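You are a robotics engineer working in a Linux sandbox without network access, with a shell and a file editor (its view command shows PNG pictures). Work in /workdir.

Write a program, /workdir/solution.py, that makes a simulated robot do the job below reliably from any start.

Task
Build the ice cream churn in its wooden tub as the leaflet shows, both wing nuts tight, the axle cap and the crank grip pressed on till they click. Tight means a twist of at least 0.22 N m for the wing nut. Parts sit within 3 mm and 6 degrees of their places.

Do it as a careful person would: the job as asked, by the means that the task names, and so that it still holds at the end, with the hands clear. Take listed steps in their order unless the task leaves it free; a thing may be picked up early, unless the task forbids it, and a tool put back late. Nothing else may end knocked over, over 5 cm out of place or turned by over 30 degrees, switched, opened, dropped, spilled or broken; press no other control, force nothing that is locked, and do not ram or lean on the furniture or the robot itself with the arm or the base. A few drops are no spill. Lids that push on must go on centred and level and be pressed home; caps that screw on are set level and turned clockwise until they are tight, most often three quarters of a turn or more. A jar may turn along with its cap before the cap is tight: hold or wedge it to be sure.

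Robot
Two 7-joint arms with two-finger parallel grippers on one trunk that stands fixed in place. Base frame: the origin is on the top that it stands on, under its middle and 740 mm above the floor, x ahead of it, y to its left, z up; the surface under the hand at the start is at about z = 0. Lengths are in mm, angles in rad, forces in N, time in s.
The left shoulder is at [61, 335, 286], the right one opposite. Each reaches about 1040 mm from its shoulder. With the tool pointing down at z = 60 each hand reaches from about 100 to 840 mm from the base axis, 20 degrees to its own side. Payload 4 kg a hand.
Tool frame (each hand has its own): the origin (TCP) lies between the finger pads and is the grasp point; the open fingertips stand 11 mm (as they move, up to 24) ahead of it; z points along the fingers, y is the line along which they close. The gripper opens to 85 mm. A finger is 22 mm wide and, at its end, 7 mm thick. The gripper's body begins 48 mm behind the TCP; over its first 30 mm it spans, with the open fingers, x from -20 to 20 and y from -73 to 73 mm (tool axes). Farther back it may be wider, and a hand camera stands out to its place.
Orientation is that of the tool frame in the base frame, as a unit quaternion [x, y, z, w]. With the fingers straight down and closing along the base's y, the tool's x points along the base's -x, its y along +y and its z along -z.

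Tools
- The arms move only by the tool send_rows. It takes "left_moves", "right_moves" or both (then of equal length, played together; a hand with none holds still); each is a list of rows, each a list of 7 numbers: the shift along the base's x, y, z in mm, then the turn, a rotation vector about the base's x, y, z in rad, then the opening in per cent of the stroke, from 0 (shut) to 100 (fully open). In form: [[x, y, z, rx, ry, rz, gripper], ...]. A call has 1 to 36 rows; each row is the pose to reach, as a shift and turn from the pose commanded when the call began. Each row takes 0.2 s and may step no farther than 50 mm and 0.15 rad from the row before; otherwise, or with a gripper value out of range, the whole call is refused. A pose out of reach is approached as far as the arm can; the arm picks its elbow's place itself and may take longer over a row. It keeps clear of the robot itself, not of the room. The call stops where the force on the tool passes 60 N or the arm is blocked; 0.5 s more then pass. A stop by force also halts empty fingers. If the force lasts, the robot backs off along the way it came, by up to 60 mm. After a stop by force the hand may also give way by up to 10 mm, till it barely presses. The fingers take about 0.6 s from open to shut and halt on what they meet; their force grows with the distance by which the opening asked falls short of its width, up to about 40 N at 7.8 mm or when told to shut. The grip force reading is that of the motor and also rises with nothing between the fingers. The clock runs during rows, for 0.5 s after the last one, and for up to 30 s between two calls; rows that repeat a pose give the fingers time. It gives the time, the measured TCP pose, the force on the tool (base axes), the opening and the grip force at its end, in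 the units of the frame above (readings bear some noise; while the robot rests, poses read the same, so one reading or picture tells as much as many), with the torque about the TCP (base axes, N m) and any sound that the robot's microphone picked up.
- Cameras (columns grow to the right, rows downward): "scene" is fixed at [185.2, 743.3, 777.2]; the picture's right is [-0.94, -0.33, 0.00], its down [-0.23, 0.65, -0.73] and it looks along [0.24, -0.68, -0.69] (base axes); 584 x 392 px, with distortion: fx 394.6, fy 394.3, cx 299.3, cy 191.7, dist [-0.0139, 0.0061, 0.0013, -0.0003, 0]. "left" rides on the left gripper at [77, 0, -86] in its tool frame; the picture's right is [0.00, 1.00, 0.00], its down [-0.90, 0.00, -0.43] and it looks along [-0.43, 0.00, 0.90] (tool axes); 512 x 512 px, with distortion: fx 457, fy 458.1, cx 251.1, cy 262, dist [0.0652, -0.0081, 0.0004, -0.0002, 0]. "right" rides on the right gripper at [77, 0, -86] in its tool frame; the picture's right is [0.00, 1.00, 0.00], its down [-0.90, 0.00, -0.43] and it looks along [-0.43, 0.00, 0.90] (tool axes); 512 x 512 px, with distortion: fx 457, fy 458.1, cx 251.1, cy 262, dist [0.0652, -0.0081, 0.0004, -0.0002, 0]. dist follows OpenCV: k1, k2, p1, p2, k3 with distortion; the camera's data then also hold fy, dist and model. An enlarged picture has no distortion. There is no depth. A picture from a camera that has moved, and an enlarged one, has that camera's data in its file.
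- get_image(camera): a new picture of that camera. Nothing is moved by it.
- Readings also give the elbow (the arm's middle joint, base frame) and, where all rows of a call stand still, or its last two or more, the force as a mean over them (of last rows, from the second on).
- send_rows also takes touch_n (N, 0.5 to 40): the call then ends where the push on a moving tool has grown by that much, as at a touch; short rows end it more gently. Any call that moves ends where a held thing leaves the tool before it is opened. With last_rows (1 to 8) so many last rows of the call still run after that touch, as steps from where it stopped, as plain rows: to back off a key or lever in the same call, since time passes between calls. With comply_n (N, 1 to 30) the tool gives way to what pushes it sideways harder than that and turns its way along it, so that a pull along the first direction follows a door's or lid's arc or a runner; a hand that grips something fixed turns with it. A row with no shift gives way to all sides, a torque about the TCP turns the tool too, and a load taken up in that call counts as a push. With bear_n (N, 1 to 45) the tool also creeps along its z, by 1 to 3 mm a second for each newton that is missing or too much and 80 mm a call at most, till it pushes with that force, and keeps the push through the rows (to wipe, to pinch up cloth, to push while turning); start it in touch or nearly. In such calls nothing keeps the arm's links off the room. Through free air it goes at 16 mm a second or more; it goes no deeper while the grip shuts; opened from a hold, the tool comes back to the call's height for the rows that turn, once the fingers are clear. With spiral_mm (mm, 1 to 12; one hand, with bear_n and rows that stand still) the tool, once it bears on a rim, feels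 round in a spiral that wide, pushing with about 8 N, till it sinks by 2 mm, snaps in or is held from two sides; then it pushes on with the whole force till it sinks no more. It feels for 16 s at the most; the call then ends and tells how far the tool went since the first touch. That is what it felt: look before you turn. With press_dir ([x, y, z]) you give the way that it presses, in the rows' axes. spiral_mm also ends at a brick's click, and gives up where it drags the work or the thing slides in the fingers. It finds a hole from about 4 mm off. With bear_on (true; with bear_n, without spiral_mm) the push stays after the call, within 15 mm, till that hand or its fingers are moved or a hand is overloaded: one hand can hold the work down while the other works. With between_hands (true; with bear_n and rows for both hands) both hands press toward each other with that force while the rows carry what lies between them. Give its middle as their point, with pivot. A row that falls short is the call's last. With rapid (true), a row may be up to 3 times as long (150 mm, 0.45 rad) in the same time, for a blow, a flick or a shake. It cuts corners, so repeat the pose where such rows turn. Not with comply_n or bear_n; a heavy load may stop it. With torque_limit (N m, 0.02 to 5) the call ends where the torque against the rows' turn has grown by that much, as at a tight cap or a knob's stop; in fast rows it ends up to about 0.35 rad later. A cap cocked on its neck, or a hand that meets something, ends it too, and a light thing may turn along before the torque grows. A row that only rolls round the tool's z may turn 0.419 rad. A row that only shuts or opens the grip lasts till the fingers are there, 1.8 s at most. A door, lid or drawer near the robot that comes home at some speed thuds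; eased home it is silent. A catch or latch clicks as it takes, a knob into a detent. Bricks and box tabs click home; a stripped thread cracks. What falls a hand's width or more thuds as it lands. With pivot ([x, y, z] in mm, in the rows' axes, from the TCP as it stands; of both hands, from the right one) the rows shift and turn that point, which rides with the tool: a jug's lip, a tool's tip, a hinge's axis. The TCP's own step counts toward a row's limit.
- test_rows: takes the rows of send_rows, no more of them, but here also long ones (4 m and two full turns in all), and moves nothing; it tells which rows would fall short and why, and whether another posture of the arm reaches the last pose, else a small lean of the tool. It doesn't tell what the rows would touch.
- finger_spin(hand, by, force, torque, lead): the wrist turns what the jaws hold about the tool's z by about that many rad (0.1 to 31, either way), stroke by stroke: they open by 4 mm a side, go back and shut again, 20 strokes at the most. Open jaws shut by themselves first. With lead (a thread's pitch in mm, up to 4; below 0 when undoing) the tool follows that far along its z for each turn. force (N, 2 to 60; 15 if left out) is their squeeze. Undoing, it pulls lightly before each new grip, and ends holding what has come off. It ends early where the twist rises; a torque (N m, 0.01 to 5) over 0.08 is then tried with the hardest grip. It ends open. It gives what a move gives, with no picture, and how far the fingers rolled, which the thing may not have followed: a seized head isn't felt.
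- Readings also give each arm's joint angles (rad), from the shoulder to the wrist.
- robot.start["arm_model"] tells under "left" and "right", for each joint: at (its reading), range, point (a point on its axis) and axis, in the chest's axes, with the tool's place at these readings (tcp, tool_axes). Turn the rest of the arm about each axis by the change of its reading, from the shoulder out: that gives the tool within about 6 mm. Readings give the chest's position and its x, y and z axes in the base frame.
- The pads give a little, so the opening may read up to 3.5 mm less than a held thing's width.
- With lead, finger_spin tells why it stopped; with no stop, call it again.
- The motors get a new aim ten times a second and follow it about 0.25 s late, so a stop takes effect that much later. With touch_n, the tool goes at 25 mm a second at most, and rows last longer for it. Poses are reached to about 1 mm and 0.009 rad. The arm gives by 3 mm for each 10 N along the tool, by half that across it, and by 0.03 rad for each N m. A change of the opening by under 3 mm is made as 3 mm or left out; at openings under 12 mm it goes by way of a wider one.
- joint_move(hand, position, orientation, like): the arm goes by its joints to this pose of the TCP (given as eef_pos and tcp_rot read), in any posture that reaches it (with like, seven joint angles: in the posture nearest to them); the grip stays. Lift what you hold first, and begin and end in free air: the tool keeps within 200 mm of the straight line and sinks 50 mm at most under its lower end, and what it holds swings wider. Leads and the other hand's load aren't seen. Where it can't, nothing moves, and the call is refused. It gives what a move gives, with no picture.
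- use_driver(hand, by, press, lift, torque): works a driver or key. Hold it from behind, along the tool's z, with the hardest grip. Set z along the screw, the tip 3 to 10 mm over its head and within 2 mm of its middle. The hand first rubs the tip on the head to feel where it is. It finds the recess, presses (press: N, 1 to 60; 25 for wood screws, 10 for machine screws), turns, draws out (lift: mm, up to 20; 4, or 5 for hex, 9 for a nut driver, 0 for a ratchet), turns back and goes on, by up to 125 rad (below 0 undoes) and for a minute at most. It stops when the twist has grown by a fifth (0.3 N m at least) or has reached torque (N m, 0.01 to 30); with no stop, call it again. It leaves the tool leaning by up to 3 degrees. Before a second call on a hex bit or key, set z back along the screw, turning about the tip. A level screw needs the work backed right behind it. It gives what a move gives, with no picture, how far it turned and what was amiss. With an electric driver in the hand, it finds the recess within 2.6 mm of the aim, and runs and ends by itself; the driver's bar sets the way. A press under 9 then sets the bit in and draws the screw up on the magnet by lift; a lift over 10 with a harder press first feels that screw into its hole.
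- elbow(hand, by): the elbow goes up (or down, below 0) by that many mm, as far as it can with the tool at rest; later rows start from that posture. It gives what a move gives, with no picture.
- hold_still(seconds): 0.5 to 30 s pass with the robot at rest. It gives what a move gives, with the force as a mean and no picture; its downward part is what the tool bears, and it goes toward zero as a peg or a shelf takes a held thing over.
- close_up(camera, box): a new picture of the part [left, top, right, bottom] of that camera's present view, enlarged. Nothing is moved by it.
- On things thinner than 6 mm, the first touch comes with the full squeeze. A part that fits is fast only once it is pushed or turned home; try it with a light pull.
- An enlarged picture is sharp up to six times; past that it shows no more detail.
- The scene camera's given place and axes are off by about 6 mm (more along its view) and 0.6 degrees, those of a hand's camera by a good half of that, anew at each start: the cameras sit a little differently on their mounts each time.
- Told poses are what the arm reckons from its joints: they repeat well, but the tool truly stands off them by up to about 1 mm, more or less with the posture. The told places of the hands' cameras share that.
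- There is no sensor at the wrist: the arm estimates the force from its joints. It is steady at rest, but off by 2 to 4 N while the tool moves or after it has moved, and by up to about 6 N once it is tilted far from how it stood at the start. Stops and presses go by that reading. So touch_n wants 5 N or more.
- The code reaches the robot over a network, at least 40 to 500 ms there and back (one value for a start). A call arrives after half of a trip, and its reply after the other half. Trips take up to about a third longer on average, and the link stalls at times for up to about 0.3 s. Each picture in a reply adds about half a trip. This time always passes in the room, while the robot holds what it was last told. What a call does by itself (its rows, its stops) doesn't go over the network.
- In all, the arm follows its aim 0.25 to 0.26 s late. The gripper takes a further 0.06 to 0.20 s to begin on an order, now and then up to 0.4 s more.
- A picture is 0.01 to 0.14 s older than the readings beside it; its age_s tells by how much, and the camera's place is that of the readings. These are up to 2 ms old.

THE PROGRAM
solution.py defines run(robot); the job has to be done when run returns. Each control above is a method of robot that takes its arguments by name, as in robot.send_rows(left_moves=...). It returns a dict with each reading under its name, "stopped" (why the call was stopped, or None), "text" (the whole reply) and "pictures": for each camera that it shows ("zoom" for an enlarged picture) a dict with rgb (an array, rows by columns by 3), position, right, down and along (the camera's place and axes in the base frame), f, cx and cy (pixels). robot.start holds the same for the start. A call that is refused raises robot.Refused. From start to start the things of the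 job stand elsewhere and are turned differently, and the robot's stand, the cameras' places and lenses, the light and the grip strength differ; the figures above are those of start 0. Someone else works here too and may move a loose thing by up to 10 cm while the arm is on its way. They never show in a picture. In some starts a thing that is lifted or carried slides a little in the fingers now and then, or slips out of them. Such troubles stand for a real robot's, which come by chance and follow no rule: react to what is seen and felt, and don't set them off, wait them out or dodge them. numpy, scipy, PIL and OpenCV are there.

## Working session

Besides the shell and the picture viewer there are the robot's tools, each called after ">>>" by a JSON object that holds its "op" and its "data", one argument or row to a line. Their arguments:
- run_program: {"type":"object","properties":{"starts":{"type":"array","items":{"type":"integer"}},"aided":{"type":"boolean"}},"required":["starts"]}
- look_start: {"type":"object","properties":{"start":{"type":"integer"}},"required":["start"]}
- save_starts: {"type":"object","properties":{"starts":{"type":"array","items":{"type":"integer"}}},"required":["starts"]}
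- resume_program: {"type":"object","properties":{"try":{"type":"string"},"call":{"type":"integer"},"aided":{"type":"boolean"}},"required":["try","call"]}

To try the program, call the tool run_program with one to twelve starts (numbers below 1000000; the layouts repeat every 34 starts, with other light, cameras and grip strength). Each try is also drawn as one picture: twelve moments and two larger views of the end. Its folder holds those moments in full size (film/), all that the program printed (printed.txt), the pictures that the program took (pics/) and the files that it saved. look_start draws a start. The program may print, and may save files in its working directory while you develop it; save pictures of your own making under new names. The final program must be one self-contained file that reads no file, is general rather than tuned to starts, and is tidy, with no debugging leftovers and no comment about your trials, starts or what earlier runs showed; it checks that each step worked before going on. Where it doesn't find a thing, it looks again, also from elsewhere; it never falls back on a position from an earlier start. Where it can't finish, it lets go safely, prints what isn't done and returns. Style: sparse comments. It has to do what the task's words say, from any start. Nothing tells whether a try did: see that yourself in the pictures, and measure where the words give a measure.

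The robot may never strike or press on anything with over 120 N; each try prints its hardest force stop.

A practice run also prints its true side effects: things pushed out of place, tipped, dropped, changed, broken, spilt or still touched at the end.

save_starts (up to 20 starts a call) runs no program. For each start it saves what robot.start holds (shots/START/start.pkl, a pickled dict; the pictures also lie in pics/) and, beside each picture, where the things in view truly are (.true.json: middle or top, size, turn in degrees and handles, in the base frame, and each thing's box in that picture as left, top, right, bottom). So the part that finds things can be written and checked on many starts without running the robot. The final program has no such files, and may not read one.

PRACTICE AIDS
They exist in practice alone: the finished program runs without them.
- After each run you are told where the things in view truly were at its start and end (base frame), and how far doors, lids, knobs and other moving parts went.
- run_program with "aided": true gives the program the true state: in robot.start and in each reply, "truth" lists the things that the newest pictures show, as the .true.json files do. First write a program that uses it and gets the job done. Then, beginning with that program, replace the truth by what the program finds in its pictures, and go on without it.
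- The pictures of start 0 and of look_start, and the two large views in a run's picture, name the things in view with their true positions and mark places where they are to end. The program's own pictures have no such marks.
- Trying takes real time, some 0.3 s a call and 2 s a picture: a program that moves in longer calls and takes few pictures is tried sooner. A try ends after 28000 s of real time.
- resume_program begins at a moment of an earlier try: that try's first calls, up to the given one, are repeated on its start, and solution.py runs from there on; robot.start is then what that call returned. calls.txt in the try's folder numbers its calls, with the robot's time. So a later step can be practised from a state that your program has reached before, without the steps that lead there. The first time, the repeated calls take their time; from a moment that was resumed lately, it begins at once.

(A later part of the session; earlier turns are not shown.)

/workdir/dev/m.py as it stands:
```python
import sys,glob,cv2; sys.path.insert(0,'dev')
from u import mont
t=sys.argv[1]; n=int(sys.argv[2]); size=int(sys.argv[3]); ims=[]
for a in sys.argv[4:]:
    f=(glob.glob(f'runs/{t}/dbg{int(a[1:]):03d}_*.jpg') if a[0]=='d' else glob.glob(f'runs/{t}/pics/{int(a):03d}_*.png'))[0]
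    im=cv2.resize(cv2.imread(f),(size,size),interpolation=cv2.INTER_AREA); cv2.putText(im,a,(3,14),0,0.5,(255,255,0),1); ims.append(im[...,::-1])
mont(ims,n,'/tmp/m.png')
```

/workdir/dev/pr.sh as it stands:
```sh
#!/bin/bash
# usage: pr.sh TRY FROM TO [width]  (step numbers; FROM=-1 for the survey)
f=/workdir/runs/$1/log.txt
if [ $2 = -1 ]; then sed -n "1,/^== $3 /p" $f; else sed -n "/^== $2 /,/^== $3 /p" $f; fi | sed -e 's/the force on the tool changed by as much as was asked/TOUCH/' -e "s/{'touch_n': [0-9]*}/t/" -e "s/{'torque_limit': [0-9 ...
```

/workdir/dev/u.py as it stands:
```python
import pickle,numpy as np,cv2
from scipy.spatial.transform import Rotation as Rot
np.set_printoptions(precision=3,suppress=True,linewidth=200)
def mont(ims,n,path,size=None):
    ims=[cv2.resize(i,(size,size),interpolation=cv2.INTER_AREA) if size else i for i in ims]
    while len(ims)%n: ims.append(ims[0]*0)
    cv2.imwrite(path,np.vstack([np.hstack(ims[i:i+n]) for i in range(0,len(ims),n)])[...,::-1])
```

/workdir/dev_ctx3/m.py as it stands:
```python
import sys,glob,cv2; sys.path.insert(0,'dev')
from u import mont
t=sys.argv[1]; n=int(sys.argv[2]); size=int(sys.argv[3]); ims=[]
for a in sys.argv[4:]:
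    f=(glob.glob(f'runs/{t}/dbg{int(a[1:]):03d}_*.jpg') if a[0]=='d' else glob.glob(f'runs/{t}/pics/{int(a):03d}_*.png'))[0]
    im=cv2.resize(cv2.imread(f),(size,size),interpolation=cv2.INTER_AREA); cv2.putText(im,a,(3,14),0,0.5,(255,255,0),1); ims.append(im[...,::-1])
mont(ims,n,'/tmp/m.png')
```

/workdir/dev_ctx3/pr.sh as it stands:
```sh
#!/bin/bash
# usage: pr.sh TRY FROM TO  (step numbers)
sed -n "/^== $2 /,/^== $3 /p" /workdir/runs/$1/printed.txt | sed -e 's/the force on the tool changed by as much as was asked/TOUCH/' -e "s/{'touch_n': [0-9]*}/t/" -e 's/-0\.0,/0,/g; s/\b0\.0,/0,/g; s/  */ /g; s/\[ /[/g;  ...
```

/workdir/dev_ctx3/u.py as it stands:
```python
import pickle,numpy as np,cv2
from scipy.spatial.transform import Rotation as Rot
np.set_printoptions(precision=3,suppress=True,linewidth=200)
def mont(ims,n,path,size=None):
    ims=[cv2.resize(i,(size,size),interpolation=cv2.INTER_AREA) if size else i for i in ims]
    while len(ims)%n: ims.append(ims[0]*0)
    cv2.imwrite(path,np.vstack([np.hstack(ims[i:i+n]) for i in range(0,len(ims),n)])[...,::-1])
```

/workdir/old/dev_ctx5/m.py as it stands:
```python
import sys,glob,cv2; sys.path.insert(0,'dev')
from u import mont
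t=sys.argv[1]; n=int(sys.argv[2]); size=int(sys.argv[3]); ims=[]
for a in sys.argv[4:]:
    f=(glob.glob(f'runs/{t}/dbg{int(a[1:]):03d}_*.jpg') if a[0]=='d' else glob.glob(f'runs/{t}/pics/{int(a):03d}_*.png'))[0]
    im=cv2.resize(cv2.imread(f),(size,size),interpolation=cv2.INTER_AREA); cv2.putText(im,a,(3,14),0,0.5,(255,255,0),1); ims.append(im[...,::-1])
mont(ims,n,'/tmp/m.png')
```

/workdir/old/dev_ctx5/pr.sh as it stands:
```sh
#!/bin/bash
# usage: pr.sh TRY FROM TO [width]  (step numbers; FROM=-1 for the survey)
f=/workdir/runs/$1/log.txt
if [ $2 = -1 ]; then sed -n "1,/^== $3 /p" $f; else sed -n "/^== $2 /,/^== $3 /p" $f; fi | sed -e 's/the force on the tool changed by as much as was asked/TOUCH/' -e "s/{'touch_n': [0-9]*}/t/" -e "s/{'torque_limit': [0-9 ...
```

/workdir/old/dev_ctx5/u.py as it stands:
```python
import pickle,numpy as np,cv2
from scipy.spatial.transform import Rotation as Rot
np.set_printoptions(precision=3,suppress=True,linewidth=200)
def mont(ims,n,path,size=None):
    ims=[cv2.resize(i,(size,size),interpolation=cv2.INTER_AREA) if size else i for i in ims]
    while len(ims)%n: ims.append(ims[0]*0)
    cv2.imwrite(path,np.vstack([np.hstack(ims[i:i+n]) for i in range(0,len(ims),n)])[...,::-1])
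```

```bash
cd /workdir; bash dev/pr.sh 028_start1 8 12 190 | cut -c1-190 | head -190
```

```text
== 8 bush
 plan bush right cost=4.7 w=25 tilt=0/0 from [250 316 0 0 0 75.] to [346 -1 160 0 0 15.] cpu=35
716 #440 approach r [0,0,0,0.0] tcp=[303.1 -328.6 1048] F=[1.7,0.1,-3.3] w=41.6 
 [123] locate_approach bush d=[0.8 1.5 0 0 0 0] sc=0.19>0.88/158 at [250.3 317.9 0 0 0 75] true-est=[-0.3 -0.9 0] yaw=165.0 tilt=0
 rel=1.17
731 #446 approach r [44.3,-9.8,-67.8,-0.0] tcp=[249.5 318.9 78.1] F=[-0.4,-1.2,-0.2] w=41.6 
 [124] approach bush d=[0.1 -0.1 0.6 0 0 0.3] sc=0.77>0.83/171 at [250.4 317.9 0.6 0 0 75.3] true-est=[-0.4 -0.9 -0.6] yaw=165.0 tilt=0
734 #448 approach r [0.5,-0.7,-42.3,0.0] t tcp=[250.2 317.6 35.2] F=[1.0,-0.7,1.2] w=41.6 
735 #449 pick r [0,0,0,0.0] tcp=[250.2 317.7 35.2] F=[0.9,-0.9,1.3] w=24.8 
736 #450 lift_clear r [-0.3,0.1,29.8,0.0] t part=[250.5 318.2 30.2] F=[-1.0,0.7,-0.8] w=24.8 
 [125] measure_hold bush d=[0 0 -0.8 0 -0.6 0] sc=0.51>0.78/175 at [250.4 318.4 31 0.7 0.2 75.3] true-est=[-0.5 -1.3 -1] yaw=165.0 tilt=0
738 #452 swing r J part=[249.5 316.3 147.1] F=[0.4,-1.3,-0.8] w=24.8 
740 #453 swing r J part=[242 289.3 261.6] F=[0.7,0.3,-0.1] w=24.8 
743 #454 swing r J part=[331.5 52.4 261.5] F=[1.4,0.1,-0.9] w=24.8 
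744 #455 swing r J part=[331.4 52.4 209.3] F=[-0.2,0.6,-0.5] w=24.8 
 [126] measure_hold bush d=[0.1 0 -0.1 0 -0.2 0] sc=0.68>0.68/177 at [331.5 52.4 209.4 0.2 0.2 15] true-est=[-0.5 -0.4 -0.4] yaw=105.0 tilt=1
 [127] track_churn bridge d=[0.1 1 0 0 0 -0.1] sc=0.88>0.89/134 at [346.1 1.5 160 0 0 -90] true-est=[-1.1 -0.5 -0.5] yaw=-90.0 tilt=0
 [128] pinpoint paddle d=[-0.7 -0.5 0 0 0 0.2] sc=0.34>0.67/29 at [345.3 -0.3 16.5 0 0 -29.5] true-est=[-0.3 0.3 0] yaw=150.0 tilt=0
 [129] pinpoint bridge d=[0 0.2 0 0 0 0] sc=0.39>0.43/20 at [346.1 1.7 160 0 0 -90] true-est=[-1.1 -0.7 -0.5] yaw=-90.0 tilt=0
746 #460 aim r [13.5,-52.6,0.5,-0.0] part=[345.6 0 210.8] F=[-0.1,-0.4,-0.1] w=24.8 
 [130] measure_hold bush d=[0.1 0 -0.1 0 -0.1 0] sc=0.67>0.67/177 at [345.6 -0.1 210.9 0.2 -0.3 14.5] true-est=[-0.6 -0.9 -0.9] yaw=105.0 tilt=1
748 #462 enter r [-0.1,0,-18.5,0.0] t part=[345.1 -0.2 191.4] F=[0.4,-1.2,0.0] w=24.8 
750 #463 enter r [0.1,0.1,-8.0,-0.0] t part=[345.3 -0.5 183.6] F=[0.7,-0.8,0.1] w=24.8 
751 #464 enter r [0.8,2.0,-9.6,0.0] t part=[345.7 1.9 174.1] F=[0.1,-1.0,0.1] w=24.8 
753 #465 enter r [0.1,0,-8.6,0.0] t part=[345.6 1.9 169.3] F=[1.0,-1.3,0.9] w=24.8 TOUCH 
754 #466 enter r [0.3,-0.1,3.7,-0.0] part=[347.1 1.6 173.8] F=[0.8,-1.0,0.6] w=24.8 
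755 #467 enter r [-0.6,0.2,-7.9,0.0] t part=[346.4 2.1 168.1] F=[0.8,-2.1,6.0] w=24.8 
757 #468 enter r [0,-0.9,6.1,-0.0] part=[345.8 1.5 168.3] F=[2.3,2.0,-4.5] w=24.8 
758 #469 enter r [0.3,-0.1,-4.0,-0.0] t part=[345.8 1.1 168.5] F=[0.4,-0.5,3.1] w=24.8 
760 #470 enter r [0,1.4,5.2,-0.0] part=[346.3 2.2 171.8] F=[0.4,-0.2,-0.2] w=24.8 
761 #471 enter r [-0.2,0.3,-6.6,0.0] t part=[346.3 2.7 168.3] F=[0.4,0.2,6.1] w=24.8 
763 #472 enter r [0.6,-0.6,5.9,-0.0] part=[346.3 2.2 168.4] F=[-0.1,2.7,-2.6] w=24.8 
764 #473 enter r [0.4,-0.1,-4.1,0.0] t part=[346.3 2.1 168.4] F=[-0.8,2.1,3.4] w=24.8 
765 #474 enter r [-1.2,-0.4,5.0,-0.0] part=[346.1 1.3 169.2] F=[2.1,2.6,-5.2] w=24.8 
766 #475 enter r [-0.5,0.2,-4.9,0.0] t part=[346.1 1.3 169.2] F=[2.3,-0.7,3.1] w=24.8 
767 #476 enter r [1.5,-0.3,4.6,0.0] part=[346.1 1.4 169.2] F=[-0.3,1.3,-5.0] w=24.8 
769 #477 enter r [0.7,-0.2,-4.9,0.0] t part=[346.5 1.3 169.3] F=[-2.3,0.4,1.7] w=24.8 
770 #478 enter r [-1.9,1.3,4.7,-0.0] part=[346.6 1.2 169.3] F=[3.6,0.5,-5.8] w=24.8 
771 #479 enter r [-0.8,0.5,-5.0,0.0] t part=[345.9 1.8 169.5] F=[4.0,-1.9,2.5] w=24.8 
772 #480 enter r [1.5,0.4,4.7,0.0] part=[346 2.1 169.4] F=[1.3,-2.3,-5.9] w=24.8 
774 #481 enter r [0.6,0,-5.1,0.0] t part=[346 2.9 169.2] F=[1.4,-1.3,-1.0] w=24.8 TOUCH 
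775 #482 enter r [-0.7,-2.3,3.8,0.0] part=[346 0.9 173.9] F=[0.5,0.1,-0.7] w=24.8 
777 #483 enter r [-0.4,-0.2,-8.0,0.0] t part=[345.5 1 168.9] F=[1.4,0.8,-0.1] w=24.8 TOUCH 
778 #484 enter r [0.9,-0.3,4.1,-0.0] part=[346.4 0.4 173.7] F=[0.7,-0.2,-0.3] w=24.8 
780 #485 enter r [-0.1,0.1,-7.9,0.0] t part=[346.5 1.1 169.4] F=[-0.1,0.2,1.2] w=24.8 TOUCH 
782 #486 enter r [-0.6,2.0,3.6,0.0] part=[345.9 2.2 173.3] F=[-0.3,-0.3,-0.2] w=24.8 
783 #487 enter r [0,0.5,-7.7,0.0] t part=[346.4 2.4 168] F=[-1.0,-2.2,5.2] w=24.8 
785 #488 enter r [1.3,-0.8,6.2,0.0] part=[346.4 2.4 168.4] F=[-1.7,1.0,-6.7] w=24.8 
786 #489 enter r [0.5,-0.2,-4.1,-0.0] t part=[346.5 2.3 168.6] F=[-3.8,0.2,-1.6] w=24.8 
787 #490 enter r [-2.1,-0.8,5.0,-0.0] part=[346.8 1.1 172.6] F=[0.1,-0.2,-0.4] w=24.8 
789 #491 enter r [-1.1,0.2,-7.0,0.0] t part=[345.6 1.4 168.7] F=[0.5,0.1,0.2] w=24.8 TOUCH 
!! TROUBLE Trouble the bush does not go in ['insert','enter']
792 #492 lift_clear r [0.4,0,49.9,0.0] t part=[345.9 0.9 219.2] F=[1.7,0,-0.8] w=24.8 
799 #493 swing r J part=[332.3 -9.7 312.5] F=[0.1,-1.6,-1.6] w=24.8 
 [131] measure_tub tub d=[-0.3 0.6 0 0 0 0.1] sc=0.80>0.82/172 at [345.6 1.4 0 0 0 -90.1] true-est=[-0.6 -1.4 -0.1] yaw=-90.0 tilt=0
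807 #495 swing r J part=[331.2 53.5 208.9] F=[1.3,-0.8,-0.6] w=24.8 
 [132] measure_hold bush d=[0 0 -0.3 0 0 0] sc=0.60>0.65/177 at [331.3 53.6 209.2 0.1 0.1 14.9] true-est=[-0.3 -0.6 -1.2] yaw=114.0 tilt=1
 [133] track_churn bridge d=[0.3 -0.7 0 0 0 -0.2] sc=0.82>0.93/129 at [346.1 1.6 160 0 0 -90.1] true-est=[-1.1 -0.6 -0.5] yaw=-90.0 tilt=0
 [134] pinpoint paddle d=[1.2 1 0 0 0 -0.3] sc=0.06>0.70/29 at [346.4 0.6 16.5 0 0 -29.8] true-est=[-0.4 -0.6 0] yaw=149.0 tilt=0
 [135] pinpoint bridge d=[-0.5 0 0 0 0 0] sc=0.43>0.46/20 at [345.6 1.6 160 0 0 -90.1] true-est=[-0.6 -0.6 -0.5] yaw=-90.0 tilt=0
809 #500 aim r [15.3,-52.9,0.7,-0.0] part=[345.6 0.1 210.5] F=[0.7,-1.1,-1.1] w=24.8 
 [136] measure_hold bush d=[0 0 0 0 -0.1 0] sc=0.63>0.63/177 at [345.8 0.1 210.5 0.2 0 14.9] true-est=[-0.8 -0.1 -0.5] yaw=114.0 tilt=1
810 #502 enter r [0.4,0.3,-18.3,-0.0] t part=[346.5 1 191.7] F=[0.4,-0.4,-0.3] w=24.8 
812 #503 enter r [-0.1,-0.3,-8.3,0.0] t part=[346.4 0.5 183] F=[0.2,-0.3,0.2] w=24.8 
813 #504 enter r [-1.0,1.0,-9.3,-0.0] t part=[345.1 1 174.2] F=[0.1,-0.1,0.5] w=24.8 
815 #505 enter r [0.2,0.2,-8.7,-0.0] t part=[345.8 1.6 165.6] F=[-0.1,-1.2,0.2] w=24.8 
816 #506 settle r [-0.1,-0.2,-7.1,-0.0] t part=[346.2 2 161] F=[-0.3,-1.4,5.1] w=24.8 
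818 #507 back_off r [0,0,0,0.0] tcp=[345.9 2.2 194.9] F=[0.4,-0.3,0.2] w=33.6 
819 #508 back_off r [0,0.3,25.2,0.0] tcp=[345.8 2.7 217.4] F=[1.1,-0.2,-1.3] w=33.6 
 [137] measure bush d=[-0.2 -0.7 0.2 0.2 0 0] sc=0.28>0.75/151 at [346.1 1.3 161.2 0.5 -0.2 14.5] true-est=[-1 -0.2 -1.2] yaw=114.0 tilt=0
821 #510 lift_clear r [0.1,0.1,29.9,0.0] t tcp=[345.4 2.3 247.6] F=[1.4,-0.6,0.0] w=33.6 
== 9 small gear
 plan small gear left cost=1.9 w=40 tilt=0/0 from [514 358 0 0 0 -131.] to [346 1 178 0 0 150.] cpu=37
 [138] locate_approach smallgear d=[1 0 0 0 0 0.] sc=0.37>0.77/300 at [514.6 357.7 0 0 0 -131] true-est=[-0.6 -0.7 0] yaw=49.0 tilt=0
 rel=1.40
832 #516 approach l [41.7,-20.0,-67.8,-0.0] tcp=[514.9 357.1 66] F=[-0.8,1.4,-1.1] w=55.6 
 [139] approach smallgear d=[-0.1 -0.2 -0.3 0 0 -0.1] sc=0.61>0.70/281 at [514.4 357.6 -0.3 0 0 -131.1] true-est=[-0.4 -0.6 0.3] yaw=49.0 tilt=0
835 #518 approach l [-0.5,0.2,-41.9,0.0] t tcp=[514.2 357.5 24.8] F=[-1.0,1.9,0.1] w=55.6 
836 #519 pick l [0,0,0,0.0] tcp=[514.1 357.4 24.8] F=[-1.0,1.8,0.2] w=0.0 
!! TROUBLE Missed the fingers missed the small gear ['build','advance','pick','pick']
837 #520 back_off l [0,0,0,0.0] tcp=[514.1 357.4 24.8] F=[-1.0,1.8,0.1] w=8.0 
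838 #521 back_off l [-0.1,-0.3,24.1,0.0] tcp=[514.4 357.6 49.2] F=[-0.1,0.1,-0.8] w=8.0 
840 #522 lift_clear l [0,0,30.2,0.0] t tcp=[514.1 357.4 78.8] F=[-1.2,0.3,-1.0] w=8.0 
 scan left [482 357 263.] True 1
 cand small gear 0.56 [514 268 -0.] true-est=[-0.9 0.7 0] yaw=50.0 tilt=0
 [140] locate_confirm smallgear d=[-0.2 0.1 0 0 0 0.1] sc=0.71>0.74/301 at [513.8 268.4 0 0 0 50.3] true-est=[-0.8 0.6 0] yaw=50.0 tilt=0
 rel=1.31
 scanned 0.3 s; missing []
 plan small gear left cost=0.4 w=40 tilt=0/0 from [514 268 0 0 0 -130.] to [346 1 178 0 0 150.] cpu=37
 [141] locate_approach smallgear d=[0.1 0.5 0 0 0 0] sc=0.61>0.76/300 at [513.8 268.9 0 0 0 -129.7] true-est=[-0.8 0.1 0] yaw=50.0 tilt=0
 rel=1.39
846 #528 approach l [40.8,-18.3,-67.8,-0.0] tcp=[513.9 269 65.6] F=[-0.3,0.7,0.4] w=56.5 
 [142] approach smallgear d=[-0.1 0 -0.2 0 0 0] sc=0.70>0.71/281 at [513.7 268.9 -0.2 0 0 -129.7] true-est=[-0.7 0.1 0.2] yaw=50.0 tilt=0
849 #530 approach l [-0.1,-0.1,-41.7,-0.0] t tcp=[512.9 268.7 24.9] F=[-0.2,1.2,0.4] w=56.5 
850 #531 pick l [0,0,0,0.0] tcp=[513.8 268.7 25.2] F=[-1.0,1.5,0.6] w=39.9 
852 #532 lift_clear l [0.1,-0.1,30.2,0.0] t part=[514.7 268 31.1] F=[0.3,0.9,0.1] w=39.9 
 [143] measure_hold smallgear d=[-0.1 0 -0.5 0 0.6 0.1] sc=0.45>0.64/265 at [514.7 268.1 31.6 0.8 -0.6 -129.7] true-est=[-0.6 -0.1 -0.6] yaw=50.0 tilt=0
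854 #534 swing l J part=[513.6 267.1 131.8] F=[-0.9,0.8,-0.8] w=39.9 
857 #535 swing l J part=[360.5 54.2 210.8] F=[0.2,0.7,-1.1] w=39.9 
 [144] measure_hold smallgear d=[0 0 0.2 0 0.1 0] sc=0.58>0.60/265 at [360.6 54.3 210.6 -0.2 -0.2 150.2] true-est=[-0.6 0.7 -0.6] yaw=-30.0 tilt=1
 [145] track_churn bridge d=[0.4 -0.7 0 0 0 0] sc=0.89>0.93/93 at [346 0.9 160 0 0 -90.1] true-est=[-1 0.1 -0.5] yaw=-90.0 tilt=0
 [146] pinpoint paddle d=[-0.6 0.2 0 0 0 -0.4] sc=0.56>0.84/28 at [346.2 0.1 16.5 0 0 -30.2] true-est=[-0.2 -0.1 0] yaw=149.0 tilt=0
858 #539 aim l [-14.3,-53.9,-0.5,-0.0] part=[345.9 -0.3 209.6] F=[-1.2,1.0,-0.9] w=39.9 
 [147] measure_hold smallgear d=[0 0 0 -0.1 -0.1 0] sc=0.56>0.56/265 at [346 -0.3 209.6 0 0.3 149.9] true-est=[0 0.3 -0.6] yaw=-30.0 tilt=0
860 #541 enter l [0.1,0.3,-17.7,-0.0] t part=[346.4 0.7 192] F=[-0.4,0.7,0.7] w=39.9 
862 #542 enter l [-0.1,-0.3,-8.6,-0.0] t part=[346.3 0.2 183.3] F=[-0.5,-0.1,-0.1] w=39.9 
863 #543 settle l [0.1,0.1,-6.9,0.0] t part=[345.8 0.2 178.5] F=[-0.4,1.1,3.2] w=39.9 
864 #544 back_off l [0,0,0,0.0] tcp=[346.4 0.8 201.1] F=[-0.8,1.0,0.0] w=48.1 
865 #545 back_off l [0.2,0,23.9,0.0] tcp=[346.9 0.2 225.3] F=[-0.5,0.6,0.4] w=48.1 
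 [148] measure smallgear d=[0.4 0.3 -0.1 0.3 -0.1 0.5] sc=0.49>0.65/267 at [346.2 0.5 178.4 0.3 0.1 149.9] true-est=[-0.3 0.5 -0.4] yaw=-30.0 tilt=0
867 #547 lift_clear l [0.1,-0.1,30.1,0.0] t tcp=[346.8 0.5 255.3] F=[0.5,0.5,-1.3] w=48.1 
== 10 large gear
 plan large gear left cost=1.5 w=18 tilt=0/0 from [141 -174 0 0 0 107.] to [346 -47 178 0 0 90.] cpu=38
868 #548 approach l [0,0,0,0.0] tcp=[346.8 0.5 255.2] F=[0.5,0.5,-1.3] w=34.0 
 [149] locate_approach largegear d=[1.3 -0.5 0 0 0 0] sc=0.23>0.80/497 at [142.1 -174.1 0 0 0 106.8] true-est=[-0.1 0.1 0] yaw=107.0 tilt=0
 rel=1.45
876 #553 approach l [-41.8,-13.7,-68.1,0.0] tcp=[141.3 -173.7 80.8] F=[0.3,1.9,0.1] w=34.0 
 [150] approach largegear d=[-0.1 0.1 -0.3 0 0 0] sc=0.57>0.69/497 at [142 -174 -0.3 0 0 106.8] true-est=[0 0 0.3] yaw=107.0 tilt=0
878 #555 approach l [0.3,0,-41.5,-0.0] t tcp=[142.3 -174 39.5] F=[-0.8,0.7,1.1] w=34.0 
879 #556 pick l [0,0,0,0.0] tcp=[142.2 -174 40.7] F=[-0.7,0.7,-0.2] w=18.1 
881 #557 lift_clear l [-0.1,0.1,30.2,0.0] t part=[142 -174.2 31.1] F=[-0.7,1.5,-0.9] w=18.1 
 [151] measure_hold largegear d=[0.1 0 1.2 -0.1 0.1 0] sc=0.22>0.54/349 at [141.8 -174.3 29.9 -0.5 0 106.8] true-est=[0.3 0.3 0.1] yaw=107.0 tilt=0
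884 #559 swing l J part=[141.8 -173.7 261.2] F=[-0.4,0.3,-0.2] w=18.1 
887 #560 swing l J part=[401.2 -46.8 260] F=[-0.1,0.2,-0.6] w=18.1 
888 #561 swing l J part=[401.1 -47 233.3] F=[-0.9,0.4,0.4] w=18.1 
 [152] measure_hold largegear d=[0 0 0.1 0 -0.1 -0.1] sc=0.48>0.48/349 at [401.1 -47.1 233.1 0.1 -0.2 89.6] true-est=[-0.1 0.1 -0.1] yaw=89.0 tilt=1
 [153] track_churn bridge d=[-0.6 -0.6 0 0 0 0.3] sc=0.78>0.87/270 at [345.3 0.3 160 0 0 -89.8] true-est=[-0.3 0.7 -0.5] yaw=-90.0 tilt=0
 [154] pinpoint bridge d=[0 0 0 0 0 0.] sc=0.85>0.86/32 at [345.4 0.3 160 0 0 -89.8] true-est=[-0.4 0.7 -0.5] yaw=-90.0 tilt=0
890 #565 aim l [-55.4,-0.5,0,0.0] part=[345.4 -47.5 233.3] F=[0.6,0.4,-0.1] w=18.1 
 [155] measure_hold largegear d=[0 0 0 0 -0.1 0] sc=0.49>0.49/347 at [345.3 -47.5 233.4 -0.2 0.2 90.2] true-est=[-0.3 0.5 -0.4] yaw=90.0 tilt=0
891 #567 enter l [0.2,-0.2,-18.1,-0.0] t part=[345.7 -47.5 214.7] F=[-0.4,0.1,-0.3] w=18.1 
893 #568 enter l [-0.1,0,-8.2,-0.0] t part=[345.7 -48.1 206] F=[-0.4,1.0,0.6] w=18.1 
894 #569 enter l [0,0.4,-14.3,0.0] t part=[345.8 -47.4 191.9] F=[-0.4,0.1,0.7] w=18.1 
896 #570 enter l [-0.1,-0.3,-8.6,-0.0] t part=[345.5 -47.6 183.3] F=[-1.3,0.3,0.2] w=18.1 
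897 #571 settle l [0.1,0.2,-7.0,0.0] t part=[345.9 -47.9 177.9] F=[-1.8,0.9,3.1] w=18.1 
898 #572 back_off l [0,0,0,0.0] tcp=[346.3 -47.9 217.4] F=[-2.1,0.1,0.0] w=26.0 
899 #573 back_off l [0.3,0,23.9,0.0] tcp=[345.9 -47.4 241.1] F=[-0.4,0.7,-0.4] w=26.0 
 [156] measure largegear d=[-0.2 0.1 0.1 0.1 -0.2 0.1] sc=0.58>0.60/387 at [345.8 -47.8 178 -0.1 -0.1 90.3] true-est=[0.3 -0.2 0] yaw=90.0 tilt=0
901 #575 lift_clear l [-0.1,0.2,29.8,0.0] t tcp=[346.1 -47.5 271.3] F=[-0.9,1.3,-1.3] w=26.0 
== 11 crank
 plan crank left cost=1.8 w=36 tilt=0/0 from [485 -125 0 0 0 72.] to [346 -48 192 0 0 90.] cpu=40
 [157] locate_approach crank d=[1.1 -0.9 0 0 0 0] sc=0.44>0.92/292 at [485.7 -125.4 0 0 0 71.9] true-est=[-0.1 -0.2 0] yaw=72.0 tilt=0
 rel=1.12
909 #579 approach l [-12.7,-43.5,-67.8,0.0] tcp=[486 -126.1 66.7] F=[0,1.3,-0.5] w=52.1 
 [158] approach crank d=[0 0.1 -0.9 0 0 0] sc=0.87>0.88/294 at [485.6 -125.3 -0.9 0 0 71.9] true-est=[0 -0.4 0.9] yaw=72.0 tilt=0
911 #581 approach l [-0.3,0.4,-42.1,0.0] t tcp=[485.8 -124.8 24.9] F=[-1.3,-0.8,0.6] w=52.1 
913 #582 pick l [0,0,0,0.0] tcp=[485.6 -125.2 25.4] F=[-0.5,-0.1,2.0] w=35.9 
914 #583 lift_clear l [0,-0.2,30.2,0.0] t part=[485.5 -125.8 30.4] F=[-0.4,1.3,-0.6] w=35.9 
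 [159] measure_hold crank d=[0 0 0.7 0 0.4 -0.5] sc=0.73>0.84/247 at [485.6 -125.9 29.7 -0.6 0.1 72.2] true-est=[-0.8 0 0.5] yaw=72.0 tilt=0
917 #585 swing l J part=[489.9 -131.4 156.9] F=[-0.4,0.4,3.3] w=0.0 the held thing left the tool 
!! TROUBLE Lost the crank left the fingers ['go','swing','call','call']
918 #586 back_off l [0,0,0,0.0] tcp=[488.5 -129.4 176.1] F=[-1.0,0.8,0.5] w=8.0 
919 #587 back_off l [-0.7,0.9,22.8,0.0] tcp=[487.8 -128.6 198.9] F=[-0.5,1.1,-0.4] w=8.0 
920 #588 lift_clear l [-0.7,0.6,28.8,0.0] t tcp=[487 -127.5 228.6] F=[-0.2,-0.8,0.1] w=8.0 
 scan left [476 -80 262.] True 1
 cand crank 0.90 [583 -159 -0.] true-est=[-0.3 -1.1 0] yaw=165.0 tilt=0
 cand crank 0.48 [532 -158 20.] true-est=[-5.1 2.5 2.9] yaw=165.0 tilt=0
 cand crank 0.50 [568 -174 20.] true-est=[11.8 1 2.9] yaw=165.0 tilt=0
 cand crank 0.87 [582 -158 13.] true-est=[3.4 -3.2 9.2] yaw=165.0 tilt=0
 [160] locate_confirm crank d=[-0.5 0.1 0 0 0 0.3] sc=0.86>0.92/287 at [582.8 -158.8 0 0 0 165.2] true-est=[0.3 -1.1 0] yaw=165.0 tilt=0
 rel=1.08
 [161] locate_confirm crank d=[0.5 -0.2 0 0 0 0.1] sc=0.71>0.74/272 at [583 -158.4 12.9 -23.4 -162.8 -3.2] true-est=[2.9 -3 9.2] yaw=165.0 tilt=0
 rel=0.72
 [162] locate_confirm crank d=[-1.2 -8.7 0 0 0 -10.4] sc=0.17>0.25/248 at [566.6 -182.4 19.5 20.1 129 94.1] true-est=[9 6 2.9] yaw=165.0 tilt=0
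 rel=0.18
 [163] locate_confirm crank d=[1.2 3.9 0 0 0 0.8] sc=0.22>0.29/272 at [533.5 -154.4 19.5 -103.4 25.4 -9.2] true-est=[-6.3 -1.8 2.9] yaw=165.0 tilt=0
 rel=0.30
 scanned 2.0 s; missing []
 plan crank left cost=2.9 w=36 tilt=0/0 from [583 -159 0 0 0 165.] to [346 -48 192 0 0 90.] cpu=42
 [164] locate_approach crank d=[0.3 -0.3 0 0 0 0.2] sc=0.84>0.87/294 at [583 -159.2 0 0 0 165.4] true-est=[0.1 -0.6 0] yaw=165.0 tilt=0
 rel=1.06
932 #597 approach l [43.8,-11.9,-68.3,0.0] tcp=[583.6 -158.6 67.1] F=[-0.9,0.1,0.2] w=52.5 
 [165] approach crank d=[-0.1 -0.2 -0.5 0 0 0] sc=0.83>0.91/294 at [582.9 -159.4 -0.5 0 0 165.4] true-est=[0.2 -0.4 0.5] yaw=165.0 tilt=0
934 #599 approach l [-0.5,-0.5,-42.0,-0.0] t tcp=[582.7 -160 24.3] F=[-0.6,1.0,0.2] w=52.5 
935 #600 pick l [0,0,0,0.0] tcp=[582.8 -160.1 24.7] F=[-0.7,0.9,0.2] w=35.9 
937 #601 lift_clear l [0,-0.2,30.1,0.0] t part=[582.5 -160.4 30.8] F=[-1.0,0.4,-1.3] w=35.9 
 [166] measure_hold crank d=[-0.1 0 0.3 0 0.3 0.9] sc=0.65>0.85/246 at [582.5 -160.3 30.5 -0.6 -0.1 164.5] true-est=[-0.3 0.1 -0.4] yaw=164.0 tilt=0
938 #603 swing l J part=[573.5 -151.2 81.5] F=[-1.3,0.7,0.4] w=35.9 
939 #604 swing l J part=[561.3 -139 130.5] F=[-0.9,0.4,-0.7] w=35.9 
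941 #605 swing l J part=[540.7 -129.7 152] F=[-0.7,0.6,-0.3] w=35.9 
942 #606 swing l J part=[518.1 -118.3 171.2] F=[0.5,1.0,-1.4] w=35.9 
943 #607 swing l J part=[465.7 -86.1 202.9] F=[0.4,0.3,-1.5] w=35.9 
946 #608 swing l J part=[344.4 6.9 233.5] F=[-0.1,0.3,0.1] w=35.9 
 [167] measure_hold crank d=[0 0 0.3 -0.1 0.3 0] sc=0.80>0.81/247 at [344.4 6.9 233.3 0 0.1 90.4] true-est=[-0.3 0.1 0.7] yaw=90.0 tilt=0
 [168] track_churn bridge d=[0.7 -0.1 0 0 0 -0.3] sc=0.63>0.66/84 at [346.1 0.1 160 0 0 -90.1] true-est=[-1.1 0.9 -0.5] yaw=-90.0 tilt=0
 [169] pinpoint largegear d=[0.2 -1 0 0 0 0.2] sc=0.41>0.70/65 at [346.2 -48.9 178 0 0 -89.8] true-est=[-0.2 0.9 0] yaw=90.0 tilt=0
948 #612 aim l [1.6,-55.0,-0.2,-0.0] part=[345.7 -47.8 233] F=[-0.8,1.3,-0.7] w=35.9 
 [170] measure_hold crank d=[-0.1 0 0 -0.1 0.1 0] sc=0.78>0.78/247 at [345.8 -47.8 233 -0.1 0.2 90.3] true-est=[-0.6 -0.3 0.1] yaw=90.0 tilt=0
949 #614 enter l [0.1,-0.3,-17.9,-0.0] t part=[346.2 -47.9 215] F=[-0.4,1.4,-0.5] w=35.9 
951 #615 enter l [-0.2,0,-8.5,0.0] t part=[345.5 -48.1 206.1] F=[0.3,0.6,1.0] w=35.9 
```

```bash
cd /workdir; python3 dev/m.py 028_start0 3 400 d166 d167 d168 d174 d180 d185
```

```text
(no output)
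```

View /tmp/m.png

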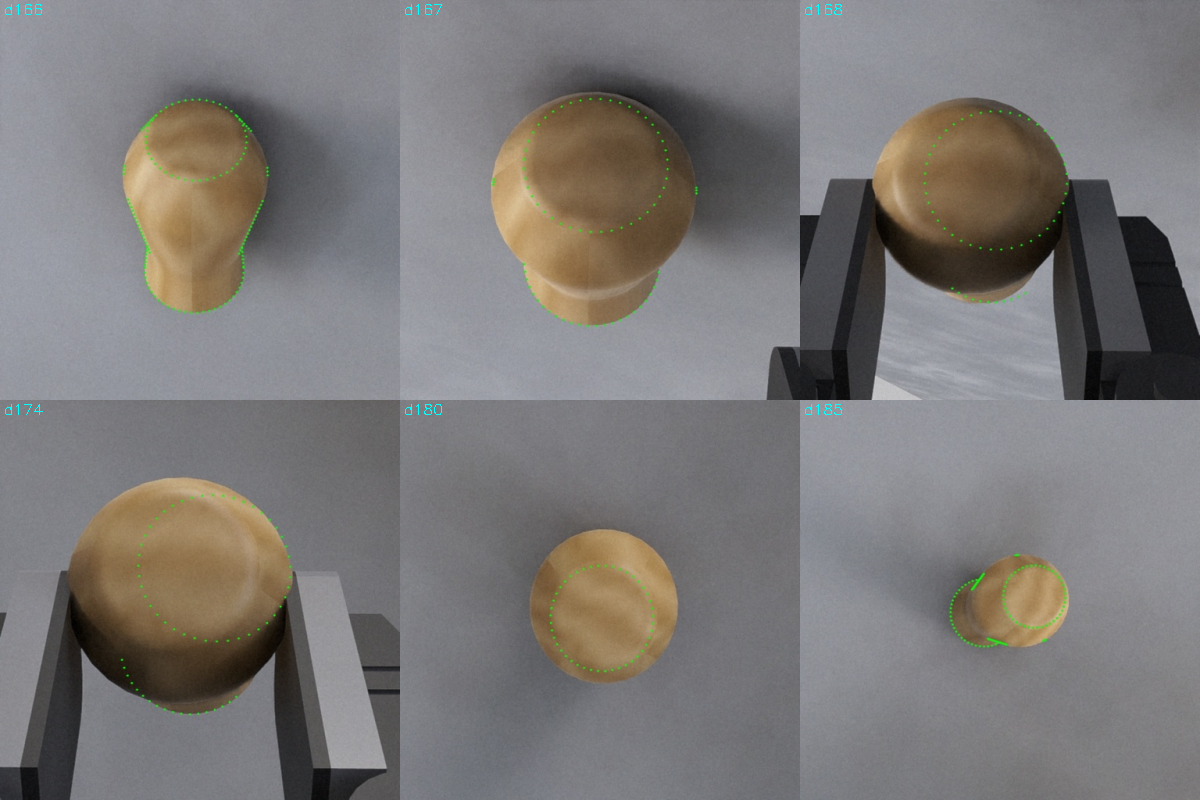

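```bash
cd /workdir; for s in 0 5 17; do bash dev/pr.sh 028_start$s 6 8 250 | grep ' q=' | sed -e 's/.*#[0-9]* //' -e 's/tcp.*M=/M=/' -e 's/part.*M=/M=/' | sed -n '1,12p;40,48p' | cut -c1-80; echo; done; cat dev/ed.py; grep -n "rounded" dev/p[0-9]*.py | cut -c1-150; cat dev/d_rec.py dev/d_state.py; cat dev/t4.py
```

```text
start_thread l [0.1,0.1,-3.0,-0.0] t M=0.07 q=[0 -1.6] 
start_thread l [0,0,-0.6,-3.1] tq M=0.19 q=[-0.8 1.2] 
start_thread l [0.5,0.6,5.2,0.0] t M=0.18 q=[-0.8 1.2] 
start_thread l [0.3,0.3,-1.1,0.0] M=0.18 q=[-0.8 1.2] 
tighten l [0,0,0,0.0] M=0.02 q=[-0.8 1.2] 
tighten l [0,0,0,3.1] M=-0.04 q=[1.4 -0.9] 
tighten l [0,-0.8,-0.4,0.1] t M=0.1 q=[1.5 -1] 
tighten l [0,0,0,0.0] M=-0.04 q=[1.4 -1] 
tighten l [0,0,-0.6,-3.3] tq M=-0.02 q=[0.8 1.9] 
tighten l [0,0,0,0.0] M=-0.09 q=[0.8 1.9] 
tighten l [0,0,0,3.1] M=-0.15 q=[1.5 -0.8] 
tighten l [0.5,0.5,0.3,0.1] t M=0.02 q=[1.5 -0.9] 
tighten l [0,0,0,0.0] M=-0.06 q=[1 2.1] 
tighten l [0,0,0,3.1] M=-0.03 q=[1.6 -0.8] 
tighten l [0,0.2,-0.2,0.1] t M=0.04 q=[1.6 -0.8] 
tighten l [0,0,0,0.0] M=0.06 q=[1.6 -0.8] 
tighten l [0,0,-0.6,-3.2] tq M=-0.08 q=[1 2.1] 
tighten l [0,0,0,0.0] M=0.11 q=[1 2.1] 
tighten l [0,0,0,3.1] M=0.08 q=[1.6 -0.8] 
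tighten l [0.1,0,0.1,0.1] t M=-0.01 q=[1.6 -0.8] 
tighten l [0,0,0,0.0] M=-0.03 q=[1.6 -0.8] 

start_thread l [0,0.1,-3.1,-0.0] t M=0.02 q=[0 -1.6] 
start_thread l [0,0,-0.6,-3.1] tq M=0.15 q=[-0.8 1.2] 
start_thread l [0.2,0.3,5.2,0.0] t M=0.13 q=[-0.8 1.2] 
start_thread l [0.1,0.2,-1.2,0.0] M=0.15 q=[-0.8 1.2] 
tighten l [0,0,0,0.0] M=0.0 q=[-0.8 1.2] 
tighten l [0,0,0,3.1] M=0.07 q=[1.6 -0.8] 
tighten l [0.4,0.3,-0.4,0.1] t M=-0.15 q=[1.6 -0.9] 
tighten l [0,0,0,0.0] M=-0.04 q=[1.6 -0.9] 
tighten l [0,0,-0.6,-3.2] tq M=0.05 q=[0.9 2] 
tighten l [0,0,0,0.0] M=-0.05 q=[0.9 2] 
tighten l [0,0,0,3.1] M=-0.03 q=[1.6 -0.7] 
tighten l [-0.1,0.2,0,0.1] t M=0.01 q=[1.6 -0.8] 
tighten l [0,0,0,0.0] M=0.17 q=[1.1 2.2] 
tighten l [0,0,0,3.1] M=-0.02 q=[1.7 -0.7] 
tighten l [0,0.1,-0.2,0.1] t M=-0.01 q=[1.7 -0.7] 
tighten l [0,0,0,0.0] M=-0.06 q=[1.7 -0.7] 
tighten l [0,0,-0.6,-3.2] tq M=-0.04 q=[1.1 2.2] 
tighten l [0,0,0,0.0] M=-0.07 q=[1.1 2.1] 
tighten l [0,0,0,3.1] M=0.12 q=[1.7 -0.7] 
tighten l [0.3,-0.1,0,0.0] t M=0.12 q=[1.7 -0.7] 
tighten l [0,0,0,0.0] M=0.05 q=[1.7 -0.7] 

start_thread r [0.2,-0.3,-2.9,-0.0] t M=-0.11 q=[0 1.5] 
start_thread r [0,0,-0.6,-3.1] tq M=0.13 q=[0.4 -1.5] 
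start_thread r [-0.2,0.3,5.2,0.0] t M=0.09 q=[0.4 -1.5] 
start_thread r [-0.1,0.2,-1.2,0.0] M=0.08 q=[0.4 -1.5] 
tighten r [0,0,0,0.0] M=-0.15 q=[0.4 -1.5] 
tighten r [0,0,0,3.2] M=-0.01 q=[-0.4 1.5] 
tighten r [0.3,-0.2,-0.5,0.1] t M=-0.14 q=[-0.4 1.5] 
tighten r [0,0,0,0.0] M=-0.15 q=[-0.4 1.5] 
tighten r [0,0,-0.6,-3.2] tq M=0.02 q=[0 -1.6] 
tighten r [0,0,0,0.0] M=0.03 q=[0 -1.6] 
tighten r [0,0,0,3.1] M=-0.11 q=[-0.4 1.5] 
tighten r [-0.5,0.6,-0.2,0.0] t M=-0.07 q=[-0.4 1.5] 
tighten r [0,0,0,0.0] M=0.17 q=[-0.2 -1.6] 
tighten r [0,0,0,3.1] M=0.11 q=[-0.6 1.4] 
tighten r [-0.1,0.4,-0.3,0.0] t M=-0.04 q=[-0.6 1.5] 
tighten r [0,0,0,0.0] M=-0.29 q=[-0.6 1.5] 
tighten r [0,0,-0.6,-3.2] tq M=-0.01 q=[-0.3 -1.7] 
tighten r [0,0,0,0.0] M=0.11 q=[-0.3 -1.7] 
tighten r [0,0,0,3.1] M=-0.01 q=[-0.6 1.4] 
tighten r [0.3,-1.0,-0.2,0.1] t M=0.06 q=[-0.6 1.5] 
tighten r [0,0,0,0.0] M=0.02 q=[-0.6 1.5] 

def sub(f,a,b,n=1):
    f='/workdir/dev/'+f+'.py'; s=open(f).read(); assert s.count(a)>=1,(f,a); open(f,'w').write(s.replace(a,b) if n==0 else s.replace(a,b,n))
dev/p2_shape.py:24:    An edge sample is a row: a point, the tangent there, and for a rounded edge the way
dev/p2_shape.py:35:    def outline(self, ring, z, frame=np.eye(4), rounded=False):
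dev/p2_shape.py:39:        self.edges = np.r_[self.edges, np.c_[apply(frame, raised(p, z)), t, np.cross(t, frame[:3, 2]) * rounded]]
dev/p2_shape.py:105:    def grounded(self, T):
dev/p3_parts.py:7:def rounded(width, depth, r):
dev/p3_parts.py:13:    s = Shape(2.5).prism(rounded(48, 22, 2.5), 0, 124, faces="b").outline(rounded(47.4, 21.4, 2.5), 123.3, rounded=True)
dev/p3_parts.py:78:    return s.outline(circle(10.8), 13, rounded=True)
dev/p3_parts.py:135:        self.rests = [np.eye(4)] + [shape.grounded(turn(swing(down + 1e-6 * X, -Z))) for down in falls]
dev/p9_job.py:122:        hanging = part.shape.grounded(pose(rot=rig.load[:3, :3]))
import os; os.chdir('/workdir'); exec(open('dev/d_data.py').read())
KINDS={k.name.replace(' ',''):k for k in TRUTH_NAMES.values()}
def unpack(p): return View(dict(rgb=cv2.imdecode(p['png'],1),f=p['f'],cx=p['centre'][0],cy=p['centre'][1]),p['T'],[(FINGER,T) for T in p['fingers']])
def records(pats,who=None,name=None):
    for pat in pats:
      for f in sorted(glob.glob(f'runs/{pat}*/dbg*.jpg')):
        b=os.path.basename(f)[7:-4]; w,n=b.rsplit('_',1)
        if (who and w not in who) or (name and n not in name): continue
        r=pickle.load(open(f[:f.rindex('dbg')+6]+'.pkl','rb')); r['f']=f[5:f.rindex('dbg')+6]; k=r['kind']=KINDS[r['name']]
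        c=[np.array(t['centre'])-apply(r['F'],k.shape.box.mean(0)) for t in r['truth'] or [] if TRUTH_NAMES.get(t['name']) is k]
        r['err']=min(c,key=norm) if c else np.full(3,999.); r['others']=[(KINDS[n].shape,T) for n,T in r['others']]
        yield r
import os,types; os.chdir('/workdir'); exec(open('dev/d_data.py').read())
from fake import Fake
def load_state(t,tag):
    S=pickle.load(open(f'runs/{t}/state_{tag}.pkl','rb')); n=int(t.split('start')[1])%34
    robot=Fake(n,types.SimpleNamespace(**globals())); robot.start=S['start']; robot.now=dict(S['start']); robot.arms={h:Arm(h,S['start']) for h in HANDS}
    job=Job(robot); vars(job.rig).update(S['rig']); job.planner.ground=Delaunay(S['ground'])
    ds=S['things'] if 'kinds' in S else S['things'][:-2]+S['things'][:-3:-1]
    for th,d in zip(job.rig.things,ds): vars(th).update(d)
    return job
# planner-only test over layouts
import sys,types,os; os.chdir('/workdir')
exec(open('dev/d_data.py').read())
from fake import Fake
M=types.SimpleNamespace(**globals())
for n in map(int,sys.argv[1:]):
    robot=Fake(n,M); job=Job(robot); rig=job.rig
    for t in robot.start['truth']:
        k,T=truth_pose(t)
        if k is GRIP: T=GRIP.shape.grounded(T)
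        th=[x for x in rig.things if x.kind is k and x.T is None][0]; th.T=T
    for th,xy in zip([t for t in job.scout.parts if t.T is None],[(1500,0),(1500,300)]): th.T=flat(*xy,0); th.skip=True
    rig.wall=job.tub.T@shift(0,500,0); job.planner.ground=Delaunay([t.middle[:2] for t in job.scout.parts if not hasattr(t,"skip")])
    out=[]; t0=time.time()
    off=job.stud_offset()
    if norm(off)>STUD_REACH:
        pull=pose(unit(off)*(norm(off)-STUD_REACH+12)); out.append(f'draw {norm(off):.0f} room {rig.clearance("left", raised(apply(pull @ job.tub.T, TUB.shape.skin[::7]), 0), [job.tub], -200):.0f}'); job.tub.T=pull@job.tub.T
    for step in STEPS:
        loose=[p for p in job.scout.parts if p.kind is step.kind and p.seat is None]
        part=min(loose,key=lambda p: job.planner.to_seat(p,p.T,step,job.seat_by(step,step.mouths[0])) is None)
        for hop in range(4*(not hasattr(part,"skip"))):
            plan=job.planner.to_seat(part,part.T,step,job.seat_by(step,step.mouths[0]))
            if plan: 
                rig.hand=plan.hand; break
            try: plan=job.planner.to_stop(part,step,job.seat_by(step,step.mouths[0]))
            except Trouble as e: out.append(f'FAIL {part.name} {part.T[:2,3].round()}'); break
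            rig.hand=plan.hand
            tl=lambda T: round(np.degrees(angle_between((T@plan.grasp)[:3,2],-Z)))
            out.append(f'{part.name.split()[-1]}:{plan.hand[0]} w{plan.width} {tl(plan.start)}/{tl(plan.goals[0])}'); part.T=plan.goals[0]
        part.T=job.seat_by(step,step.mouths[0])@(SAG if part.kind is CRANK else np.eye(4)); part.seat=step.seat
    try: h,g=job.planner.steady(job.built(GRIP),job.crank_way()[::2]); out.append(f'crank:{h[0]} {np.degrees(angle_between(g[:3,2],-Z)):.0f}')
    except Trouble as e: out.append('FAIL crank')
    print(n,round(time.time()-t0),'s',' | '.join(out),flush=True)
```

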